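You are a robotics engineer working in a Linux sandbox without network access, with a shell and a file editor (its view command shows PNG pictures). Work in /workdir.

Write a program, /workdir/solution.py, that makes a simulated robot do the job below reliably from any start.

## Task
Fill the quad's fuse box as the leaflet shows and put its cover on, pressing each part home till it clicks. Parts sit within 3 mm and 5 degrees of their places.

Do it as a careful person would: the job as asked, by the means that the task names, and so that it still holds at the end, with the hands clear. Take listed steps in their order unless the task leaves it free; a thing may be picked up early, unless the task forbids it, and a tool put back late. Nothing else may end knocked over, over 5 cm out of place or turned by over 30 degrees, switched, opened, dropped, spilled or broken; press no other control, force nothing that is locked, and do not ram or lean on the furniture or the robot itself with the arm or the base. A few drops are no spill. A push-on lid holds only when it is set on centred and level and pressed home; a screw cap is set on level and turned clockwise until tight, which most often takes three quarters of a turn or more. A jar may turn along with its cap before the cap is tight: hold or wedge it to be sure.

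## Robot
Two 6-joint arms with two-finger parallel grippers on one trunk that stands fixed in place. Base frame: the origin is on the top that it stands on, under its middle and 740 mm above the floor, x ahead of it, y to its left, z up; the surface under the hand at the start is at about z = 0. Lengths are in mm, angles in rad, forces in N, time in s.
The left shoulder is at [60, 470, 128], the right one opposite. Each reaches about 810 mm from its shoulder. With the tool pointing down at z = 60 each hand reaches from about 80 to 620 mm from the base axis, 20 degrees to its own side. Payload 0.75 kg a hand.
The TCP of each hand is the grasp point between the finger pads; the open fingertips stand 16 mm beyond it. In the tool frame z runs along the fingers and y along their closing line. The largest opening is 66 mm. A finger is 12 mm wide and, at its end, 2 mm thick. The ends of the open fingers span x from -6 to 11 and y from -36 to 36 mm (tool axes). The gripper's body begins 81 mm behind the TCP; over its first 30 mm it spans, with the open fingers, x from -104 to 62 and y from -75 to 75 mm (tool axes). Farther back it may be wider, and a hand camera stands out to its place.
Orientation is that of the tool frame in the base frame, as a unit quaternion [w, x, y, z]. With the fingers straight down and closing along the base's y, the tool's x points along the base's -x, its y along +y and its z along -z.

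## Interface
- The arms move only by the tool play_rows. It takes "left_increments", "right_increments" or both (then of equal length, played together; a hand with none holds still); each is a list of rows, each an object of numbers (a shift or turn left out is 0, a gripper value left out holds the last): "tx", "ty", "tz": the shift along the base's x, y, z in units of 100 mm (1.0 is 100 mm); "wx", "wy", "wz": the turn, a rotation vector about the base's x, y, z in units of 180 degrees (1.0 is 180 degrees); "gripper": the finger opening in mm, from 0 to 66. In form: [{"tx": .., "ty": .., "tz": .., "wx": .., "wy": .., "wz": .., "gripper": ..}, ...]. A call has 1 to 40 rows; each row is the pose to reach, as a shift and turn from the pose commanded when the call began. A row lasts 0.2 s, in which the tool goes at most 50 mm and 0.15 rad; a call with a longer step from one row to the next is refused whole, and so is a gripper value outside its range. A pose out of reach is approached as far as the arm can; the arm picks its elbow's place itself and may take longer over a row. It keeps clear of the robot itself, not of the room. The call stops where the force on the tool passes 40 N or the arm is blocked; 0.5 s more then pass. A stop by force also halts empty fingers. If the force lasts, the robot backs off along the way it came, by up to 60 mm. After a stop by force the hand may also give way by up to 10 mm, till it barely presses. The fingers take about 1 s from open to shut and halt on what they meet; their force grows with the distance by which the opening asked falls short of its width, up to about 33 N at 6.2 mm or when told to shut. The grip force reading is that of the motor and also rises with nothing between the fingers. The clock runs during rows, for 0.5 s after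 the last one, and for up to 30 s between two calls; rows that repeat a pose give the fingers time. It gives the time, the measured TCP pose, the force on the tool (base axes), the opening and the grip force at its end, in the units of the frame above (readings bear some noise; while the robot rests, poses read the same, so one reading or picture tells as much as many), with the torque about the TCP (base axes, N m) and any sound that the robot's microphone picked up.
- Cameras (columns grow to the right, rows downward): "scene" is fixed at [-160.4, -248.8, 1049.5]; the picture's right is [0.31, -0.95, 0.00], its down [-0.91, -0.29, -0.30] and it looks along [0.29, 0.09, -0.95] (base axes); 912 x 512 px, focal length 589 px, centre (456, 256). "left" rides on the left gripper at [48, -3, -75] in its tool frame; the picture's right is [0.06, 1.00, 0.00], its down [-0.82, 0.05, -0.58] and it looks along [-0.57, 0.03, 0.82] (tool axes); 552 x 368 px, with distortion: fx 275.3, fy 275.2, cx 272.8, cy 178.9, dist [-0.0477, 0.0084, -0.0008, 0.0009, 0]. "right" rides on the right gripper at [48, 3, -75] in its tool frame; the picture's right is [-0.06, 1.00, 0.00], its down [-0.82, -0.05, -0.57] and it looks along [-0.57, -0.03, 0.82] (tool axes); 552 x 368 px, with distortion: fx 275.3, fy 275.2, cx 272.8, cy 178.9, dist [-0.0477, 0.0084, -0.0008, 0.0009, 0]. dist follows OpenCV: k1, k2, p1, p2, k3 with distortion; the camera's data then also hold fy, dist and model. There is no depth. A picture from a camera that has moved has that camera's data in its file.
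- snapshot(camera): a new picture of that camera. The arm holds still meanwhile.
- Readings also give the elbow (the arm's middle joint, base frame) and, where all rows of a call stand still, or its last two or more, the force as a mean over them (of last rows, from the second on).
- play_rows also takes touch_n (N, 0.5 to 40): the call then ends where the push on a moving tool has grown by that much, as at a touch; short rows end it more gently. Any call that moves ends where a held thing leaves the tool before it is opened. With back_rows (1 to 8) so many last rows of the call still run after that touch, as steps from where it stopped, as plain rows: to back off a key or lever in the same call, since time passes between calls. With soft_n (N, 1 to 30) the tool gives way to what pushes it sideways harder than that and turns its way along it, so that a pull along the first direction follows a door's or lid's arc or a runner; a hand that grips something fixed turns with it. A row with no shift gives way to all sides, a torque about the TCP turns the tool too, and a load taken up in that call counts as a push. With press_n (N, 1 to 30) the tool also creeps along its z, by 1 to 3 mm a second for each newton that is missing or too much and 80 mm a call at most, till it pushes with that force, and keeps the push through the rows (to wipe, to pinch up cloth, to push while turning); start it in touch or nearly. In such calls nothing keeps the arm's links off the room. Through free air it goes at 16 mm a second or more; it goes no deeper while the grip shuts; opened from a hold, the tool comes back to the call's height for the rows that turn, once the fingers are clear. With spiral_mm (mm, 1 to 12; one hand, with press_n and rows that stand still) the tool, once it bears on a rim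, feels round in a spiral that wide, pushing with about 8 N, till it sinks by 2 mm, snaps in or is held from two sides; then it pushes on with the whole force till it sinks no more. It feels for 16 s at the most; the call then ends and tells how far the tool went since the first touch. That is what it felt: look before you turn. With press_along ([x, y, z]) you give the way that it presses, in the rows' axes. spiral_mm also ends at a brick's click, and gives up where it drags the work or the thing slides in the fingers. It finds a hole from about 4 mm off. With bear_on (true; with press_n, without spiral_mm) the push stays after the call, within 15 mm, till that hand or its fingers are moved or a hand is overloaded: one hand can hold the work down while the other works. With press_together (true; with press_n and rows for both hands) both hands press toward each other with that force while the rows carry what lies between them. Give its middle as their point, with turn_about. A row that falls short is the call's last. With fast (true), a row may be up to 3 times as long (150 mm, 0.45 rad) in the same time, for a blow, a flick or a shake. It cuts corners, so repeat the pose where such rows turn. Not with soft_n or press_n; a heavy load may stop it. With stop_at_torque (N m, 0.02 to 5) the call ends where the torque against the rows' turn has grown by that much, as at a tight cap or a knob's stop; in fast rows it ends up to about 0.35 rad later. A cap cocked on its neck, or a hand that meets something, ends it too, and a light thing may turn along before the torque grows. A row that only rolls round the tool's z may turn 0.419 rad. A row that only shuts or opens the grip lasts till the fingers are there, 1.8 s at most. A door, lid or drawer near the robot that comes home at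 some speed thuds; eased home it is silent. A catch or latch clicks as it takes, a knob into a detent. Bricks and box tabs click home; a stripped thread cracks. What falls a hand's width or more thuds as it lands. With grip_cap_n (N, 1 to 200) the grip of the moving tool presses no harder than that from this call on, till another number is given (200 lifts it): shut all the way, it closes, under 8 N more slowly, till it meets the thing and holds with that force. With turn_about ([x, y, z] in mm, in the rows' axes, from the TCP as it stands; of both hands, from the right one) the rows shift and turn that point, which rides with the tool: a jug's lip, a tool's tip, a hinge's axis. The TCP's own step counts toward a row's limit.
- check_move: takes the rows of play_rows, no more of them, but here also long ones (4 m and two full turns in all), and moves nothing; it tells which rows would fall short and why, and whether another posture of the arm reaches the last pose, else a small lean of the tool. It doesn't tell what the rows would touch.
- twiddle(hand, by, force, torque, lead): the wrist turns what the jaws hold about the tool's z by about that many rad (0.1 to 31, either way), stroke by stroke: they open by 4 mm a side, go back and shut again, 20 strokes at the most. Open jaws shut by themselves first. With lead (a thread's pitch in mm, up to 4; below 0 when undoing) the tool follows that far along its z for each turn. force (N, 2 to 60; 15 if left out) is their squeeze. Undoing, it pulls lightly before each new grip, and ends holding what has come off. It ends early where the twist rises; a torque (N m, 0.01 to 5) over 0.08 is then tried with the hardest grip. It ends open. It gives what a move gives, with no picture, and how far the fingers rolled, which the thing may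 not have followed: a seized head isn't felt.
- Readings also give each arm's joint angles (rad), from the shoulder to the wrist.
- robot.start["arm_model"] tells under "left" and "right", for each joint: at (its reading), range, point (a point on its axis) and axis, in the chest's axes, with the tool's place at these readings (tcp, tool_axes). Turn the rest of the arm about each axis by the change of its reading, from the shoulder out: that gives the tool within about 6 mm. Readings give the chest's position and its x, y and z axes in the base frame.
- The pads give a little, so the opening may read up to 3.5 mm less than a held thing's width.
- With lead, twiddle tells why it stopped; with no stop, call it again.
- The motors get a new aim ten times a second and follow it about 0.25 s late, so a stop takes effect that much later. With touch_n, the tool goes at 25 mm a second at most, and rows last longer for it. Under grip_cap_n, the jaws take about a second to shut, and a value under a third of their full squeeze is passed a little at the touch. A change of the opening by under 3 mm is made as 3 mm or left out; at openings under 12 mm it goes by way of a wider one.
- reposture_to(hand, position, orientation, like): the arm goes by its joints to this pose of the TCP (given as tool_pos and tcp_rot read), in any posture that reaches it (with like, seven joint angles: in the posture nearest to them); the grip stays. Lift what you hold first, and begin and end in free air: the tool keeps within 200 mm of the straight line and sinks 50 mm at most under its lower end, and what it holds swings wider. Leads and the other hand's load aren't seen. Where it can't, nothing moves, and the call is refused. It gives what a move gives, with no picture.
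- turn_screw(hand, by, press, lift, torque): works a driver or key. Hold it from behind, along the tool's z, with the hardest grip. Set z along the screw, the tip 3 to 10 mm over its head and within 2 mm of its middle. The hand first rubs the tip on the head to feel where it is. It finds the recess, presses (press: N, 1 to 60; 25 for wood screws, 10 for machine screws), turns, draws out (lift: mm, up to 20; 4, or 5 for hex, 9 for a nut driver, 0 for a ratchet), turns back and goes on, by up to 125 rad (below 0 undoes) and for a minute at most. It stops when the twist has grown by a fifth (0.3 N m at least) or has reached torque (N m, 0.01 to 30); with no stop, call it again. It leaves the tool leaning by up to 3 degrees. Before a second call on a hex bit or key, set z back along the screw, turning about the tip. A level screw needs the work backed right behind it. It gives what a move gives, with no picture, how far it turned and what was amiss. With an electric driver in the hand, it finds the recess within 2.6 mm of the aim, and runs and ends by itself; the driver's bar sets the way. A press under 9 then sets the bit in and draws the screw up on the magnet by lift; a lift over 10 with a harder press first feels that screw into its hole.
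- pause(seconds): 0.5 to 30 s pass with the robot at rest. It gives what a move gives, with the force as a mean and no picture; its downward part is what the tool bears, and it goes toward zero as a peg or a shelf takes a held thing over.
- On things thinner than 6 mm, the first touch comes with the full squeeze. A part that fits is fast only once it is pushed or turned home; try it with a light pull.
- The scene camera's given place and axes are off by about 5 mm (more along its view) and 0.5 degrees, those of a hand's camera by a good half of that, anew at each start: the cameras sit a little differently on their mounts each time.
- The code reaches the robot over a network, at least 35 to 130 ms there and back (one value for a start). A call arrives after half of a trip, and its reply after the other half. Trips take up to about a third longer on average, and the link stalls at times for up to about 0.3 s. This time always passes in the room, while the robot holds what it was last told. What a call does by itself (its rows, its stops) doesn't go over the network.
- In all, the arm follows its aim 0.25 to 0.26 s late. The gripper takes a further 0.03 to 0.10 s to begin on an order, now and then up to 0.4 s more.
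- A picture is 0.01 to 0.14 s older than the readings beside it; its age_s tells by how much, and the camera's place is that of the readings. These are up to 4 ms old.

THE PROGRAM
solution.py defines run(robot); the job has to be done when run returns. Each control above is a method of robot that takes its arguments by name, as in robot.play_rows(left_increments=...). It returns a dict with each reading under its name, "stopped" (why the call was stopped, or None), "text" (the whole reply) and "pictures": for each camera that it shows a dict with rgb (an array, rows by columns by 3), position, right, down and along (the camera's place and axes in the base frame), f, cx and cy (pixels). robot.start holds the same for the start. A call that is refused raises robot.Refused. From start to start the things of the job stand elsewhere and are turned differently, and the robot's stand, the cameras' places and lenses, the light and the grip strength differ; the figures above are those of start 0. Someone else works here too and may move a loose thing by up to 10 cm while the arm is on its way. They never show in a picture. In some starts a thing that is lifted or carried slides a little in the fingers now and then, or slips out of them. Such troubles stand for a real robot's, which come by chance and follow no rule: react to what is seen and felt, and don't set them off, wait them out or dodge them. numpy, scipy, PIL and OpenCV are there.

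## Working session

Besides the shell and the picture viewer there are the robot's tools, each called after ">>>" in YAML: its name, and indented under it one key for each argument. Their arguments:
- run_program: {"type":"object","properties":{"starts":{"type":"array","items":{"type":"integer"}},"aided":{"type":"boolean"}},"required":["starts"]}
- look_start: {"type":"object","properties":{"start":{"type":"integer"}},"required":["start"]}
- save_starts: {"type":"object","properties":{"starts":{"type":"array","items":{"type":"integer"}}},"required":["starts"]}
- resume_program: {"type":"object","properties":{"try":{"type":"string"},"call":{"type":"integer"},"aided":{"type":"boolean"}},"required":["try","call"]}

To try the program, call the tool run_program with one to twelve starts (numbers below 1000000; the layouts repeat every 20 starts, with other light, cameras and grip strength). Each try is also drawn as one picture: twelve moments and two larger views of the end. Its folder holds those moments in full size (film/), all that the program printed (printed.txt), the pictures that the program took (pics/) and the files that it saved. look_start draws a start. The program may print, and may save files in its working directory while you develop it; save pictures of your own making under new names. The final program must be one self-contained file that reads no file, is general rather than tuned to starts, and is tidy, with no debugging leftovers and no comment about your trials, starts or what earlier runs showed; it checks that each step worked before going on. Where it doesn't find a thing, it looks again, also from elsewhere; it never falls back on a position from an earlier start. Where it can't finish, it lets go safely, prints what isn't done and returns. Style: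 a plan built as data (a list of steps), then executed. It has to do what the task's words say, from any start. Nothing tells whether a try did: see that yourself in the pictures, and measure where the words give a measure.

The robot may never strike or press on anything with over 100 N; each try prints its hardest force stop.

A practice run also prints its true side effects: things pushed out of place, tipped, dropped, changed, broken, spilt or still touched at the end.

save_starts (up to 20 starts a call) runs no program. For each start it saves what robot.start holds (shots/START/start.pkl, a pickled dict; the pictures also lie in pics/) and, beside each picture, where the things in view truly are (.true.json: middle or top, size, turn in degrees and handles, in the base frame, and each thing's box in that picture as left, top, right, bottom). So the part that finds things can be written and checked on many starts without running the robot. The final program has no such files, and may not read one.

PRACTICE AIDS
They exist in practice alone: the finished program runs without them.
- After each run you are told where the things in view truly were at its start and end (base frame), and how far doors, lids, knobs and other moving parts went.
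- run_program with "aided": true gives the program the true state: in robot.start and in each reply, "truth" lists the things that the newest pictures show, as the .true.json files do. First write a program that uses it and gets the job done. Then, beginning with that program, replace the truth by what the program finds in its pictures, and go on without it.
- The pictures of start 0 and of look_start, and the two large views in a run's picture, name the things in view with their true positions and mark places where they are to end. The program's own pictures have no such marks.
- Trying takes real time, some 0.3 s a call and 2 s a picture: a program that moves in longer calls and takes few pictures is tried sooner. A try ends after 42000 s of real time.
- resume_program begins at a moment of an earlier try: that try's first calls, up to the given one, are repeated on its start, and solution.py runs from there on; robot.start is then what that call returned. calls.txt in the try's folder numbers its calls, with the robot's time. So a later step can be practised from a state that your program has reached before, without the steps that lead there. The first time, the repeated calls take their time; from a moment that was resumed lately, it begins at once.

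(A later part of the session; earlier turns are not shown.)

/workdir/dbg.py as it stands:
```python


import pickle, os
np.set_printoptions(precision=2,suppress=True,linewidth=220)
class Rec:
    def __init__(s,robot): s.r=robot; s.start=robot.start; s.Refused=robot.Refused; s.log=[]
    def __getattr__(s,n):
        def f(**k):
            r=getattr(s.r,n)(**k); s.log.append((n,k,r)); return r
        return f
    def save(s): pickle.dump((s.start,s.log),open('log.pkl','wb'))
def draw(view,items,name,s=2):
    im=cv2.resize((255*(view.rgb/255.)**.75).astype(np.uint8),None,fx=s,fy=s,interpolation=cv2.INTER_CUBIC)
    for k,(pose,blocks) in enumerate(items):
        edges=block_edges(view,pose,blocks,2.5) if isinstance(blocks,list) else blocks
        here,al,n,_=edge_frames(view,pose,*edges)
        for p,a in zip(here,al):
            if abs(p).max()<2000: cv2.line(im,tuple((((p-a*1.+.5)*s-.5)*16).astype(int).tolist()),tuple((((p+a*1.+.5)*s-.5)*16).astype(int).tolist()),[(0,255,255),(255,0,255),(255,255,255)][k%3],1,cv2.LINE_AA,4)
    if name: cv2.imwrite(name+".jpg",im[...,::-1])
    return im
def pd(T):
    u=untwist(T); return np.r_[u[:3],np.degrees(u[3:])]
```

```bash
cd /workdir; ls; ls runs | tail -30; wc -l src/*.py dbg.py dev.py; cat src/a_core.py src/b_edges.py
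```

```text
armfit.py
armfit2.py
ba0.py
ba1.py
ba2.py
ba3.py
base.py
col.py
data.py
dbg.py
dev.py
geo.py
kin.py
mont.py
p1.py
p2.py
p3.py
p4.py
p5.py
p6.py
p7.py
p8.py
pics
runs
shots
solution.py
src
start0
t1.py
t2.py
t3.py
t_box.py
v
002_start0
003_start0
003_start12
004_start0
005_start12
006_start1
006_start11
006_start14
006_start16
006_start2
006_start3
006_start4
006_start5
006_start6
006_start7
006_start8
006_start9
007_start12
007_start2
008_start2
009_start2
010_start16
010_start2
  136 src/a_core.py
  227 src/b_edges.py
  139 src/c_shapes.py
  154 src/d_arm.py
  213 src/e_work.py
   22 dbg.py
   22 dev.py
  913 total
import itertools
from collections import namedtuple

import cv2
import numpy as np
from scipy import special
from scipy.spatial.transform import Rotation


# ---------------------------------------------------------------- frames

def frame(rot=None, pos=(0, 0, 0)):
    out = np.eye(4)
    if rot is not None:
        out[:3, :3] = rot
    out[:3, 3] = pos
    return out


def shift(x=0.0, y=0.0, z=0.0):
    return frame(None, (x, y, z))


def turn(axis, degrees):
    return frame(Rotation.from_euler(axis, degrees, degrees=True).as_matrix())


def inv(pose):
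    return frame(pose[:3, :3].T, -pose[:3, :3].T @ pose[:3, 3])


def place(pose, points):
    return np.asarray(points, float) @ pose[:3, :3].T + pose[:3, 3]


def twist(vector):
    """The frame for a shift (first three, mm) and a rotation vector (last three)."""
    return frame(Rotation.from_rotvec(vector[3:]).as_matrix(), vector[:3])


def untwist(pose):
    return np.r_[pose[:3, 3], Rotation.from_matrix(pose[:3, :3]).as_rotvec()]


def grid_of(*axes):
    """All offsets on a grid; each axis is given as its reach and its step."""
    values = [np.arange(-int(reach / step), int(reach / step) + 1) * float(step) for reach, step in axes]
    return np.stack(np.meshgrid(*values, indexing="ij"), -1).reshape(-1, len(axes))


def reading_pose(reply, side):
    w, x, y, z = reply[side + "_tcp_rot"]
    return frame(Rotation.from_quat([x, y, z, w]).as_matrix(), reply[side + "_tool_pos"])


# ---------------------------------------------------------------- pictures

class View:
    """One picture with its lens and the place of its camera as read."""

    def __init__(self, picture):
        self.rgb = np.asarray(picture["rgb"], np.float32)
        self.height, self.width = self.rgb.shape[:2]
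        self.focal = np.array([picture["f"], picture.get("fy", picture["f"])], float)
        self.centre = np.array([picture["cx"], picture["cy"]], float)
        self.dist = np.array(picture.get("dist", np.zeros(5)), float)
        u, _, vt = np.linalg.svd(np.array([picture["right"], picture["down"], picture["along"]], float).T)
        self.pose = frame(u @ vt, picture["position"])

    def pixels(self, points):
        """Where points of the camera's frame lie in the picture."""
        depth = np.maximum(points[..., 2], 1e-3)
        x, y = np.clip(points[..., 0] / depth, -1.6, 1.6), np.clip(points[..., 1] / depth, -1.6, 1.6)
        k1, k2, p1, p2, k3 = self.dist[:5]
        r2 = x * x + y * y
        gain = 1 + r2 * (k1 + r2 * (k2 + r2 * k3))
        bent = np.stack([x * gain + 2 * p1 * x * y + p2 * (r2 + 2 * x * x),
                         y * gain + 2 * p2 * x * y + p1 * (r2 + 2 * y * y)], -1)
        return bent * self.focal + self.centre

    def project(self, pose, points):
        return self.pixels(place(pose, points))

    def rays(self, pixels):
        """Directions in the camera's frame, with a depth of one."""
        pixels = np.asarray(pixels, float)
        rays = np.concatenate([(pixels - self.centre) / self.focal, np.ones(pixels.shape[:-1] + (1,))], -1)
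        for _ in range(8):
            rays[..., :2] += (pixels - self.pixels(rays)) / self.focal
        return rays

    def inside(self, pixels, margin=0):
        return ((pixels >= margin) & (pixels <= np.array([self.width, self.height]) - 1 - margin)).all(-1)


def sample(image, pixels, border=cv2.BORDER_REPLICATE):
    """The image's values at fractional pixels, for any shape of pixel array."""
    flat = np.asarray(pixels, np.float32).reshape(-1, 2)
    count = len(flat)
    grid = np.zeros((-(-max(count, 1) // 1024) * 1024, 2), np.float32)
    grid[:count] = flat
    values = cv2.remap(image, grid.reshape(-1, 1024, 2), None, cv2.INTER_LINEAR, borderMode=border)
    return values.reshape((-1,) + image.shape[2:])[:count].reshape(np.shape(pixels)[:-1] + image.shape[2:])


def vertex(before, peak, after):
    """The offset of a parabola's top from the middle one of three values."""
    bend = np.minimum(before - 2 * peak + after, -1e-9)
    return np.clip(0.5 * (before - after) / bend, -0.5, 0.5)


def fit_pose(view, pose, marks, prior, spread, scale):
    """Moves a thing's pose (in the camera's frame) till its points lie on their marks.

    marks holds the points, the pixels where they were seen, the direction along which each was
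    measured and its weight. Returns the pose, the misfits in pixels and the pose's spread.
    """
    points, seen, normals, weights = marks
    stiffness = np.diag(1 / np.asarray(spread, float))

    def misfit(candidate):
        return ((view.project(candidate, points) - seen) * normals).sum(-1)

    steps = np.diag([1e-2] * 3 + [1e-4] * 3)
    for _ in range(6):
        error = misfit(pose)
        slope = np.stack([(misfit(pose @ twist(step)) - error) / step.sum() for step in steps], 1)
        trust = np.sqrt(weights) / (1 + (error / scale) ** 2) / max(0.5 * scale, 0.35)
        system = np.vstack([slope * trust[:, None], stiffness])
        wanted = -np.r_[error * trust, stiffness @ untwist(inv(prior) @ pose)]
        pose = pose @ twist(np.linalg.lstsq(system, wanted, rcond=None)[0])
    return pose, misfit(pose), np.sqrt(np.diag(np.linalg.inv(system.T @ system)))


def join(*marks):
    return tuple(np.concatenate(column) for column in zip(*marks))


# ---------------------------------------------------------------- edges of known shapes

Block = namedtuple("Block", "low high colour skip")
PAINT = "top side foot"


def block(x, y, z, colour, skip=""):
    """A cuboid from half widths or ranges; skip names the levels whose edges don't show."""
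    low, high = np.array([(-v, v) if np.isscalar(v) else v for v in (x, y, z)], float).T
    return Block(low, high, colour, skip)


def moved(blocks, x=0.0, y=0.0, z=0.0):
    return [b._replace(low=b.low + (x, y, z), high=b.high + (x, y, z)) for b in blocks]


def cast(eye, rays, blocks, inset=0.0):
    """How far along each ray the first block lies, which it is, and along which axis its face looks."""
    rays = np.where(np.abs(rays) < 1e-9, 1e-9, rays)
    a = (np.array([b.low for b in blocks]) + inset - eye)[:, None] / rays
    b = (np.array([b.high for b in blocks]) - inset - eye)[:, None] / rays
    near, leave = np.minimum(a, b), np.maximum(a, b).min(2)
    enter = np.where((near.max(2) < leave) & (leave > 0), near.max(2), np.inf)
    which, index = enter.argmin(0), np.arange(len(rays))
    return enter[which, index], which, near[which, index].argmax(1)


def hidden(eye, points, blocks):
    """Which points lie behind one of the solid blocks, seen from the eye."""
    return cast(eye, points - eye, [b for b in blocks if (b.high - b.low).min() > 0.3], 0.08)[0] < 1


def line_points(start, end, step, trim=1.0):
    length = np.linalg.norm(end - start)
    count = max(1, int(round((length - 2 * trim) / step)))
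    along = length / 2 + ((np.arange(count) + 0.5) / count - 0.5) * max(length - 2 * trim, 0)
    tangent = (end - start) / length
    return start + along[:, None] * tangent, np.tile(tangent, (count, 1))


def block_edges(view, pose, blocks, step, clear=False):
    """Points and directions of the edges that the camera can see and tell apart."""
    eye = inv(pose)[:3, 3]
    points, tangents = [np.zeros((0, 3))], [np.zeros((0, 3))]
    for low, high, _, skip in blocks:
        ends = np.array([low, high])
        for axis, i, j in itertools.product(range(3), (0, 1), (0, 1)):
            a, b = [k for k in range(3) if k != axis]
            level = "side" if axis == 2 else ("foot", "top")[j]
            if level in skip or high[axis] - low[axis] < 1.5:
                continue
            start, end = low.copy(), high.copy()
            start[a] = end[a] = ends[i, a]
            start[b] = end[b] = ends[j, b]
            facing = [(eye[a] - start[a]) * (2 * i - 1) > 0, (eye[b] - start[b]) * (2 * j - 1) > 0]
            if not any(facing) and not clear:
                continue
            spots, ways = line_points(start, end, step)
            if all(facing):
                here = view.project(pose, spots)
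                along = view.project(pose, spots + ways) - here
                along /= np.linalg.norm(along, axis=1, keepdims=True) + 1e-9
                keep = np.ones(len(spots), bool)
                for k, side in ((a, i), (b, j)):
                    across = spots.copy()
                    across[:, k] = ends[1 - side, k]
                    gap = view.project(pose, across) - here
                    keep &= np.abs(gap[:, 0] * along[:, 1] - gap[:, 1] * along[:, 0]) > 3.5
                spots, ways = spots[keep], ways[keep]
            points.append(spots)
            tangents.append(ways)
    points, tangents = np.concatenate(points), np.concatenate(tangents)
    keep = np.ones(len(points), bool) if clear else ~hidden(eye, points, blocks)
    return points[keep], tangents[keep]


def edge_frames(view, pose, points, tangents):
    here = view.project(pose, points)
    along = view.project(pose, points + 0.5 * tangents) - here
    size = np.linalg.norm(along, axis=1, keepdims=True) + 1e-9
    along = along / size
    return here, along, np.c_[-along[:, 1], along[:, 0]], 2 * size[:, 0]


def edge_marks(view, pose, edges, reach, image=None, mask=None, floor=4.0):
    """Looks across each edge point for the nearest clear step in colour."""
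    points, tangents = edges
    here, along, normal, size = edge_frames(view, pose, points, tangents)
    keep = view.inside(here, 3) & (place(pose, points)[:, 2] > 15) & (size > 0.35)
    if mask is not None:
        keep &= sample(mask, here) < 0.5
    points, here, along, normal = points[keep], here[keep], along[keep], normal[keep]
    offsets = np.arange(-reach - 1.5, reach + 1.6, 0.5)
    grid = (here[:, None, None] + offsets[:, None, None] * normal[:, None, None]
            + np.arange(-2.5, 2.6)[:, None] * along[:, None, None])
    profile = sample(view.rgb if image is None else image, grid).mean(2).reshape(len(points), len(offsets), -1)
    steep = np.linalg.norm(profile[:, 4:] + profile[:, 3:-1] - profile[:, 1:-3] - profile[:, :-4], axis=2) / 2
    offsets = offsets[2:-2]
    middle = steep[:, 1:-1]
    peaks = (middle >= steep[:, :-2]) & (middle > steep[:, 2:]) & (middle > floor)
    merit = peaks * np.sqrt(middle) * np.exp(-0.5 * (offsets[1:-1] / (0.6 * reach)) ** 2)
    rows, best = np.arange(len(points)), merit.argmax(1) + 1
    found = offsets[best] + 0.5 * vertex(steep[rows, best - 1], steep[rows, best], steep[rows, best + 1])
    weights = peaks.any(1) * np.minimum(1, steep[rows, best] / (4 * floor))
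    return points, here + found[:, None] * normal, normal, weights


def support(marks, misfit, within=1.0):
    """The share of the points looked for that were found where the fitted pose puts them."""
    return float(((marks[3] > 0) & (np.abs(misfit) < within)).sum() / max(len(misfit), 1))


# ---------------------------------------------------------------- colours of known shapes

def tones(rgb):
    """Brightness and two colour contrasts, on a scale where light and colour cast only add a constant."""
    axes = np.array([(0.2, 0.2, 0.2), (1, -1, 0), (0.5, 0.5, -1)], np.float32)
    return np.log(np.asarray(rgb, np.float32) + 12) @ axes.T


def blurred(values, weight, sigma):
    """Blurs the values where they have weight; the blurred weight is the last channel."""
    both = cv2.GaussianBlur(np.dstack([values * weight[..., None], weight]).astype(np.float32), (0, 0), sigma)
    both[..., :-1] /= both[..., -1:] + 1e-4
    return both


def skin(eye, blocks, blur):
    """Points all over a shape as seen from the eye, and the blurred tones that they should show."""
    low, high = np.min([b.low for b in blocks], 0), np.max([b.high for b in blocks], 0)
    corners = np.array(list(itertools.product(*zip(low, high))))
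    corners[:, 2] = np.minimum(corners[:, 2], eye[2] - 30)
    spread = (eye + (corners - eye) * (eye[2] / (eye[2] - corners[:, 2:])))[:, :2]
    step = max(blur / 3, 0.8)
    xs, ys = (np.arange(max(a, c - 40), min(b, d + 40), step)
              for a, b, c, d in zip(spread.min(0), spread.max(0), low, high))
    grid = np.stack(np.meshgrid(xs, ys, [0.0], indexing="ij"), -1)[:, :, 0]
    rays = grid.reshape(-1, 3) - eye
    depth, which, axis = cast(eye, rays, blocks)
    colours = np.array([b.colour or (np.nan,) * 3 for b in blocks], float)[which]
    known = np.isfinite(depth) & np.isfinite(colours[:, 0])
    shown = np.nan_to_num(tones(np.where(axis[:, None] == 2, colours, 0.68 * np.maximum(colours - (15, 22, 32), 0))))
    wanted = blurred(shown.reshape(grid.shape), known.reshape(grid.shape[:2]) * 1.0, blur / step).reshape(-1, 4)
    keep = known & (wanted[:, 3] > 0.7)
    return eye + depth[keep, None] * rays[keep], wanted[keep, :3]


def likeness(view, image, poses, points, wanted):
    """For each pose, from -1 to 1, how like the wanted tones the picture is. Hidden points count against it."""
    scores = []
    lens = np.array([(view.focal[0], 0, view.centre[0]), (0, view.focal[1], view.centre[1]), (0, 0, 1)])
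    points = np.c_[points, np.ones(len(points))].astype(np.float32).T
    for part in np.array_split((lens @ poses[:, :3]).astype(np.float32), 1 + len(poses) // 2000):
        rays = part @ points
        depth = np.maximum(rays[:, 2], 1e-3)
        values = cv2.remap(image, rays[:, 0] / depth, rays[:, 1] / depth, cv2.INTER_LINEAR)
        weight = values[..., 3]
        total = weight.sum(1) + 1e-3
        seen = values[..., :3] * weight[..., None]
        a, b = np.einsum("nmc->nc", seen), weight @ wanted
        both = np.einsum("nmc,mc->n", seen, wanted) - (a * b).sum(1) / total
        power = (np.einsum("nmc,nmc->n", seen, values[..., :3]) + weight @ (wanted ** 2).sum(1)
                 - (a * a + b * b).sum(1) / total)
        scores.append(2 * both / (power + (len(wanted) - total) * wanted.var(0).sum() * 0.5))
    return np.concatenate(scores)


def plain(view, mask, sigma):
    """The picture's tones without the lens's distortion, blurred."""
    grid = np.stack(np.meshgrid(np.arange(view.width), np.arange(view.height)), -1)
    pixels = view.pixels(np.dstack([(grid - view.centre) / view.focal, np.ones(grid.shape[:2])]))
    free = sample(1 - mask, pixels, cv2.BORDER_CONSTANT)
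    out = blurred(sample(tones(view.rgb), pixels), free, sigma)
    out[..., 3] = free
    return out


def twists(vectors):
    poses = np.tile(np.eye(4), (len(vectors), 1, 1))
    poses[:, :3, :3], poses[:, :3, 3] = Rotation.from_rotvec(vectors[:, 3:]).as_matrix(), vectors[:, :3]
    return poses


def match(view, pose, blocks, mask, spread, blurs=(6, 3, 1.5)):
    """Finds the pose, within about that spread, at which a shape's colours fit the picture best."""
    dice, spread = np.random.default_rng(0), np.asarray(spread, float)
    mean, scatter, score = np.zeros(6), np.eye(6), -1.0
    for blur in blurs:
        best = pose @ twist(mean * spread)
        points, wanted = skin(inv(best)[:3, 3], blocks, blur)
        pixels = view.project(best, points)
        keep = np.flatnonzero(view.inside(pixels) & (sample(mask, pixels) < 0.5))
        if len(keep) < 60:
            return best, -1.0
        keep = dice.permutation(keep)[:900]
        image = plain(view, mask, blur * view.focal[0] / np.median(place(best, points[keep])[:, 2]))
        for _ in range(5):
            tries = np.r_[[mean], dice.multivariate_normal(mean, scatter, 400)]
            scores = likeness(view, image, pose @ twists(tries * spread), points[keep], wanted[keep])
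            elite = tries[np.argsort(0.002 * (tries ** 2).sum(1) - scores)[:40]]
            scatter = 0.25 * scatter + 0.75 * (elite - mean).T @ (elite - mean) / len(elite)
            mean, score = elite.mean(0), scores.max()
        scatter = scatter + 0.01 * np.eye(6)
    return pose @ twist(mean * spread), float(score)


def sweep(view, blocks, height, mask, turns, count=4):
    """The likeliest few places for a shape that stands anywhere on the bench, in the camera's frame."""
    spots = grid_of((330, 11), (600, 11), (0, 1)) + (330, 0, height)
    seen = place(inv(view.pose), spots)
    spots = spots[view.inside(view.pixels(seen)) & (seen[:, 2] > 50) & (np.abs(seen[:, :2]).max(1) < 1.2 * seen[:, 2])]
    if len(spots) == 0:
        return []
    points, wanted = skin(np.array([0, 0, 5000.0]), blocks, 6)
    keep = np.random.default_rng(0).permutation(len(points))[:160]
    image = plain(view, mask, 5 * view.focal[0] / np.median(place(inv(view.pose), spots)[:, 2]))
    vectors = np.array([(*spot, 0, 0, yaw) for spot in spots for yaw in np.radians(turns)])
    poses = inv(view.pose) @ twists(vectors)
    scores, found = likeness(view, image, poses, points[keep], wanted[keep]), []
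    for _ in range(count):
        best = scores.argmax()
        found.append(poses[best])
        same = np.linalg.norm(vectors[:, :2] - vectors[best, :2], axis=1) < 40
        scores[same & (np.cos(vectors[:, 5] - vectors[best, 5]) > 0)] = -1
    return found
```

```bash
cd /workdir; cat src/c_shapes.py src/d_arm.py
```

```text
# ---------------------------------------------------------------- the things' shapes

WOOD, TAN, STEEL, BLACK = (145, 122, 92), (168, 125, 72), (120, 115, 106), (66, 63, 61)
BRASS, PAPER, GLASS = (150, 122, 68), (215, 205, 190), (127, 123, 115)
COLOURS = {"red": (184, 60, 57), "yellow": (232, 190, 60), "blue": (77, 105, 173),
           "orange": (245, 135, 65), "green": (78, 157, 85), "white": (240, 228, 205)}


def bench(x, y, z):
    return [block(x, y, (z - 0.1, z), WOOD, PAINT)]


# The box's frame lies in the middle of its top, with the label row on its -x side.
FUSE_WAYS = {"red": 71.0, "yellow": 53.0, "blue": 35.0, "orange": 17.0, "green": -1.0}
RELAY_WAYS = (-29.0, -63.0)
LEDGE, PLATE, BOX_HEIGHT, RACK_HEIGHT, COVER_HEIGHT = 18.0, 30.0, 33.0, 19.0, 46.5
RELAY_PINS = ((-7.95, 0, 4.6, 2.05), (0, 8.4, 4.6, 2.05), (0, -8.4, 4.6, 2.05), (8.55, 0, 2.05, 4.6))
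SLOTS = np.array([(x, y, 5.4, 2.05) for y in FUSE_WAYS.values() for x in (-8.5, 8.5)]
                 + [(x, y + dy, a, b) for y in RELAY_WAYS for x, dy, a, b in RELAY_PINS])
BOX = ([block(22, 84, (-LEDGE, 0), BLACK, "foot"), block(24.8, 86.5, (-PLATE, -LEDGE), BLACK, "top side"),
        block((-47, 45.4), 107.4, (-BOX_HEIGHT, -PLATE), STEEL, PAINT)] + bench(62, 115, -BOX_HEIGHT)
       + [block((-41.7, -28), (y - 8, y + 8), (-PLATE, 0.1 - PLATE), COLOURS[name], "foot")
          for name, y in FUSE_WAYS.items()]
       + [block((-39.8, -29.9), (y - 15.5, y + 15.5), (-PLATE, 0.1 - PLATE), PAPER, "foot") for y in RELAY_WAYS]
       + [block((x - a + rim, x + a - rim), (y - b + rim, y + b - rim), (0, 0.01 + rim / 100), colour, PAINT)
          for x, y, a, b in SLOTS for rim, colour in ((0, BRASS), (1.05, (45, 35, 20)))])


# A part's frame lies in the middle of its body's underside, so that it meets the way's when home.
def fuse(colour):
    return [block(14.55, 4.4, (18.9, 21.4), colour, "foot side"), block(14.4, 3.35, (0, 18.9), colour, "top")]


BLADES = [block((x - 4, x + 4), 0.4, (-12.7, 0), STEEL, "top") for x in (-8.5, 8.5)]
RELAY = [block(13.65, 13.65, (2.5, 24.8), (151, 149, 150)), block(14, 14, (0, 2.5), BLACK, PAINT),
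         block((-13.6, -9), 13.6, (24.8, 24.9), PAPER, PAINT)]
FUSE_RACK = [block(24, 116, (-RACK_HEIGHT, 0), TAN, "foot side")] + bench(48, 128, -RACK_HEIGHT)
RELAY_RACK = [block(24, 51, (-RACK_HEIGHT, 0), TAN, "foot side")] + bench(42, 66, -RACK_HEIGHT)
FUSE_PLACES, RELAY_PLACES = (-100, -60, -20, 20, 60, 100), (-29, 29)
COVER = [block(25, 87, (0, COVER_HEIGHT), GLASS)] + bench(45, 107, 0)

# The middle between the fingertips' ends, in the tool's frame.
TIP = shift(3.65, 0, 16.2)
DOWN = frame(np.diag([-1.0, 1.0, -1.0]))


def finger_outline(side, opening):
    """Tip corners and a far point on each long edge of a finger, in the frame of the tips."""
    points = np.array([(11.05, 14.7, -30.2), (4.95, 1.9, 0), (4.95, -0.1, 0), (-4.95, -0.1, 0), (-15.75, 2.9, -30.2)])
    points[:, 1] = side * (points[:, 1] + opening / 2)
    return points


def finger_mask(view, tips, opening, grow=3):
    mask = np.zeros((view.height, view.width), np.float32)
    for side in (-1, 1):
        outer, a, b, c, inner = finger_outline(side, opening)
        line = np.array([a + 1.6 * (outer - a), outer, (a + outer) / 2, a, b, c, inner, c + 1.8 * (inner - c)])
        pixels = view.project(tips, line)
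        edge = 0 if side < 0 else view.width
        corners = np.r_[pixels, [(pixels[-1, 0], view.height), (edge, view.height), (edge, pixels[0, 1])]]
        cv2.fillPoly(mask, [np.round(corners).astype(np.int32)], 1.0)
    return cv2.dilate(mask, np.ones((2 * grow + 1, 2 * grow + 1), np.uint8))


def find_fingers(view, guess, opening):
    """The frame of the fingertips as this camera sees it, and how well it fits."""
    lines, signs = [], []
    for side in (-1, 1):
        outer, a, b, c, inner = finger_outline(side, opening)
        for start, end, sign in ((b, c, 1), (a, outer, -1), (c, inner, 1)):
            lines.append(line_points(start, start + 0.9 * (end - start), 2.0, 1.2))
            signs += [sign * side] * len(lines[-1][0])
    edges = join(*lines)
    outward = 2 * edge_frames(view, guess, *edges)[2] * np.array(signs)[:, None]
    light = np.log(cv2.GaussianBlur(view.rgb.mean(2), (0, 0), 1.2) + 10)
    offsets = grid_of((11, 0.8), (8, 0.8), (13, 1))
    pixels = view.project(guess, edges[0] + offsets[:, None])
    score = np.minimum(sample(light, pixels + outward) - sample(light, pixels - outward), 0.5).sum(1)
    pose = guess @ shift(*offsets[score.argmax()])
    for reach in (4, 2):
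        marks = edge_marks(view, pose, edges, reach, floor=2.5)
        pose, misfit, _ = fit_pose(view, pose, marks, guess, [6, 6, 6, 0.003, 0.003, 0.003], reach / 3)
    return pose, support(marks, misfit, 0.7)


def slot_marks(view, pose, reach, blocks, mask):
    """Finds the brass rim of each free slot near the place where the box's pose puts it."""
    light = view.rgb[..., 0] * 0.7 + view.rgb[..., 1] * 0.3
    eye, found = inv(pose)[:3, 3], []

    def window(half):
        return np.stack(np.meshgrid(np.arange(-half[0], half[0] + 0.1, 0.5),
                                    np.arange(-half[1], half[1] + 0.1, 0.5)), -1)

    def patch(local, size, soft):
        return np.prod(special.erf((size - local) / soft) + special.erf((size + local) / soft), -1) / 4

    for x, y, a, b in SLOTS:
        corners = np.array([(x + i * (a + 0.8), y + j * (b + 0.8), 0) for i in (-1, 0, 1) for j in (-1, 1)])
        if hidden(eye, corners, blocks).any() or sample(mask, view.project(pose, corners)).max() > 0.5:
            continue
        centre, along_x, along_y = view.project(pose, [(x, y, 0), (x + 1, y, 0), (x, y + 1, 0)])
        stretch = np.c_[along_x - centre, along_y - centre]
        half = np.ceil(np.abs(stretch) @ [a + 1.3, b + 1.3] + 1).astype(int)
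        if not view.inside(np.array([centre - half, centre + half])).all() or abs(np.linalg.det(stretch)) < 0.3:
            continue
        back = np.linalg.inv(stretch)
        local, soft, size = window(half) @ back.T, 1.06 * np.linalg.norm(back, axis=1), np.array([a, b])
        template = (patch(local, size, soft) - 1.65 * patch(local, size - 1.05, soft)).astype(np.float32)
        score = cv2.matchTemplate(sample(light, centre + window(half + reach)), template, cv2.TM_CCOEFF_NORMED)
        i, j = np.add(np.unravel_index(score[1:-1, 1:-1].argmax(), np.subtract(score.shape, 2)), 1)
        if score[i, j] > 0.6:
            top = np.array([j + vertex(*score[i, j - 1:j + 2]), i + vertex(*score[i - 1:i + 2, j])])
            found.append((x, y, 0, *(centre + top / 2 - reach), 6 * score[i, j] ** 4))
    found = np.repeat(np.array(found).reshape(-1, 6), 2, 0)
    return found[:, :3], found[:, 3:5], np.tile(np.eye(2), (len(found) // 2, 1)), found[:, 5]


def track(view, pose, blocks, mask, spread, reaches=(5, 3, 2), step=2.5, slots=False, prior=None):
    """Fits a shape to a picture, from a pose that is a few pixels off. Gives its support and spread too."""
    prior = pose if prior is None else prior
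    for reach in reaches:
        marks = edge_marks(view, pose, block_edges(view, pose, blocks, step), reach, mask=mask)
        if slots:
            marks = join(marks, slot_marks(view, pose, reach, blocks, mask))
        pose, misfit, doubt = fit_pose(view, pose, marks, prior, spread, reach / 3)
    return pose, support(marks, misfit), doubt


def shade(view, pose, blocks, grow=2):
    """A mask of what these blocks cover."""
    mask = np.zeros((view.height, view.width), np.float32)
    for low, high, *_ in blocks:
        pixels = view.project(pose, list(itertools.product(*zip(low, high))))
        cv2.fillConvexPoly(mask, cv2.convexHull(np.round(pixels).astype(np.int32)), 1.0)
    return cv2.dilate(mask, np.ones((2 * grow + 1, 2 * grow + 1), np.uint8))


# ---------------------------------------------------------------- the arms

class Stuck(Exception):
    """A step didn't work out."""


class Slipped(Stuck):
    """The part has left the fingers."""


def between(start, goal):
    """The shift and the turn, in the base's axes, that lead from one pose to another."""
    return np.r_[goal[:3, 3] - start[:3, 3], Rotation.from_matrix(goal[:3, :3] @ start[:3, :3].T).as_rotvec()]


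def advanced(pose, way):
    return frame(Rotation.from_rotvec(way[3:]).as_matrix() @ pose[:3, :3], pose[:3, 3] + way[:3])


def row_of(way):
    return dict(zip(("tx", "ty", "tz", "wx", "wy", "wz"), (way / np.repeat([100, np.pi], 3)).tolist()))


class Hand:
    """One arm, steered in joint space so that the friction's dead band can be allowed for.

    All poses are in the frame of the readings; `tips` is where the hand's camera sees the
    fingertips in the tool's frame, so that fingers and things share the camera's errors.
    """

    GIVE = np.array([2.5, 2.5, 2.0, 3.0, 3.0, 3.0]) / 1e6  # rad for each N mm on a joint

    def __init__(self, robot, side):
        self.robot, self.side, start = robot, side, robot.start
        model = start["arm_model"][side]
        chest = frame(np.array(start["chest axes"]).T, start["chest position"])
        self.used = [i for i, axis in enumerate(model["axis"]) if np.linalg.norm(axis) > 0.5]
        axes = np.array(model["axis"])[self.used] @ chest[:3, :3].T
        self.axes = axes / np.linalg.norm(axes, axis=1, keepdims=True)
        self.pivots = place(chest, np.array(model["point"])[self.used])
        self.zero = np.array(model["at"])[self.used]
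        self.rest = chest @ frame(Rotation.from_matrix(np.array(model["tool_axes"]).T).as_matrix(), model["tcp"])
        self.shoulder = self.pivots[1]
        self.outward = np.sign(self.shoulder[1])
        self.take(start)
        self.command, self.slack = self.joints, np.zeros(6)
        self.mount = inv(View(start["pictures"][side]).pose) @ self.pose
        self.tips, self.sounds = TIP, []

    def take(self, reply):
        self.reply = reply
        self.pose = reading_pose(reply, self.side)
        self.opening = reply[self.side + "_opening"]
        self.force = np.array(reply.get(self.side + "_mean force", reply[self.side + "_force"]), float)
        self.joints = self.solve(self.pose, np.array(reply[self.side + "_joint angles"])[self.used])

    def chain(self, joints):
        """The tool's pose at these joint angles and its Jacobian."""
        pose, lines = np.eye(4), []
        turns = Rotation.from_rotvec(self.axes * (joints - self.zero)[:, None]).as_matrix()
        for axis, pivot, rot in zip(self.axes, self.pivots, turns):
            lines.append((pose[:3, :3] @ axis, place(pose, pivot)))
            pose = pose @ frame(rot, pivot - rot @ pivot)
        pose = pose @ self.rest
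        axes, pivots = np.array(lines).transpose(1, 0, 2)
        return pose, np.c_[np.cross(axes, pose[:3, 3] - pivots), axes].T

    def solve(self, pose, joints):
        scale = np.repeat([1, 200], 3)
        for _ in range(30):
            now, jacobian = self.chain(joints)
            error, jacobian = between(now, pose) * scale, jacobian * scale[:, None]
            if np.abs(error).max() < 0.005:
                break
            step = np.linalg.solve(jacobian.T @ jacobian + 4 * np.eye(6), jacobian.T @ error)
            joints = joints + step / max(1, np.abs(step).max() / 0.3)
        return joints

    def reaches(self, *poses):
        origin = self.chain(self.command)[0]
        rows = [row_of(between(origin, pose)) for pose in poses]
        return "would fall short" not in self.robot.check_move(**{self.side + "_increments": rows})["text"]

    def band(self, joints):
        """How far friction keeps each joint behind its command."""
        wrist = place(self.chain(joints)[0], (0, 0, -150))
        reach = np.linalg.norm((wrist - self.shoulder)[:2])
        return np.array([2.6, 4 + 0.029 * reach, 6, 2, 2.5, 3.5]) / 1000

    def send(self, rows, **options):
        self.take(self.robot.play_rows(**{self.side + "_increments": rows}, **options))
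        self.sounds += [self.reply["heard"]] if self.reply.get("heard") else []
        if self.reply["stopped"] or "press_n" in options:
            self.command, self.slack = self.joints, np.zeros(6)

    def play(self, commands, grip=None, **options):
        """Plays joint commands as rows."""
        origin, rows, last = self.chain(self.command)[0], [], np.zeros(6)
        for command in commands:
            goal = between(origin, self.chain(command)[0])
            count = int(max(np.linalg.norm((goal - last)[:3]) / 48, np.linalg.norm((goal - last)[3:]) / 0.14)) + 1
            rows += [row_of(last + part * (goal - last)) for part in np.arange(1, count + 1) / count]
            last = goal
        if grip is not None:
            rows[0]["gripper"] = float(grip)
        self.command = commands[-1]
        self.send(rows, **options)

    @property
    def load(self):
        """The part of the joints' lag that isn't friction."""
        return self.command - self.joints - self.slack

    def follow(self, poses, grip=None, push=(0, 0, 0), **options):
        """Takes the tool through these poses, each joint led by its dead band, adding a push in N."""
        joints, commands = self.joints, []
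        load = self.load + self.GIVE * (self.chain(joints)[1][:3].T @ push)
        for pose in poses:
            goal = self.solve(pose, joints)
            moving = ((goal - joints) * self.slack > 0) | (np.abs(goal - joints) > 0.0008)
            self.slack = np.where(moving, np.sign(goal - joints) * self.band(goal), self.slack)
            joints = np.where(moving, goal, joints)
            commands.append(joints + self.slack + load)
        self.play(commands, grip, **options)

    def move(self, goal, grip=None, pace=35.0, **options):
        """A straight move that eases in and out."""
        start, way = self.pose, between(self.pose, goal)
        count = min(30, int(np.ceil(1.5 * max(np.linalg.norm(way[:3]) / pace, np.linalg.norm(way[3:]) / 0.11))) + 1)
        parts = np.arange(1, count + 1) / count
        self.follow([advanced(start, way * part ** 2 * (3 - 2 * part)) for part in parts], grip, **options)

    def settle(self, goal, within, below=1.5, tries=5):
        """Moves to the goal till the fingertips are that near to it, sideways and in height."""
        for _ in range(tries):
            self.move(goal, pace=15)
            miss = (self.pose @ self.tips - goal @ self.tips)[:3, 3]
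            if np.linalg.norm(miss[:2]) < within and abs(miss[2]) < below:
                break

    def relax(self, load):
        """Stays in place and stops pushing; load is what the joints bore in free air."""
        self.slack = np.zeros(6)
        self.play([self.joints + load] * 2)

    def grip(self, opening):
        self.play([self.command], opening)

    def look(self):
        view = View(self.robot.snapshot(camera=self.side)["pictures"][self.side])
        view.mask = finger_mask(view, self.mount @ self.tips, self.opening)
        return view
```

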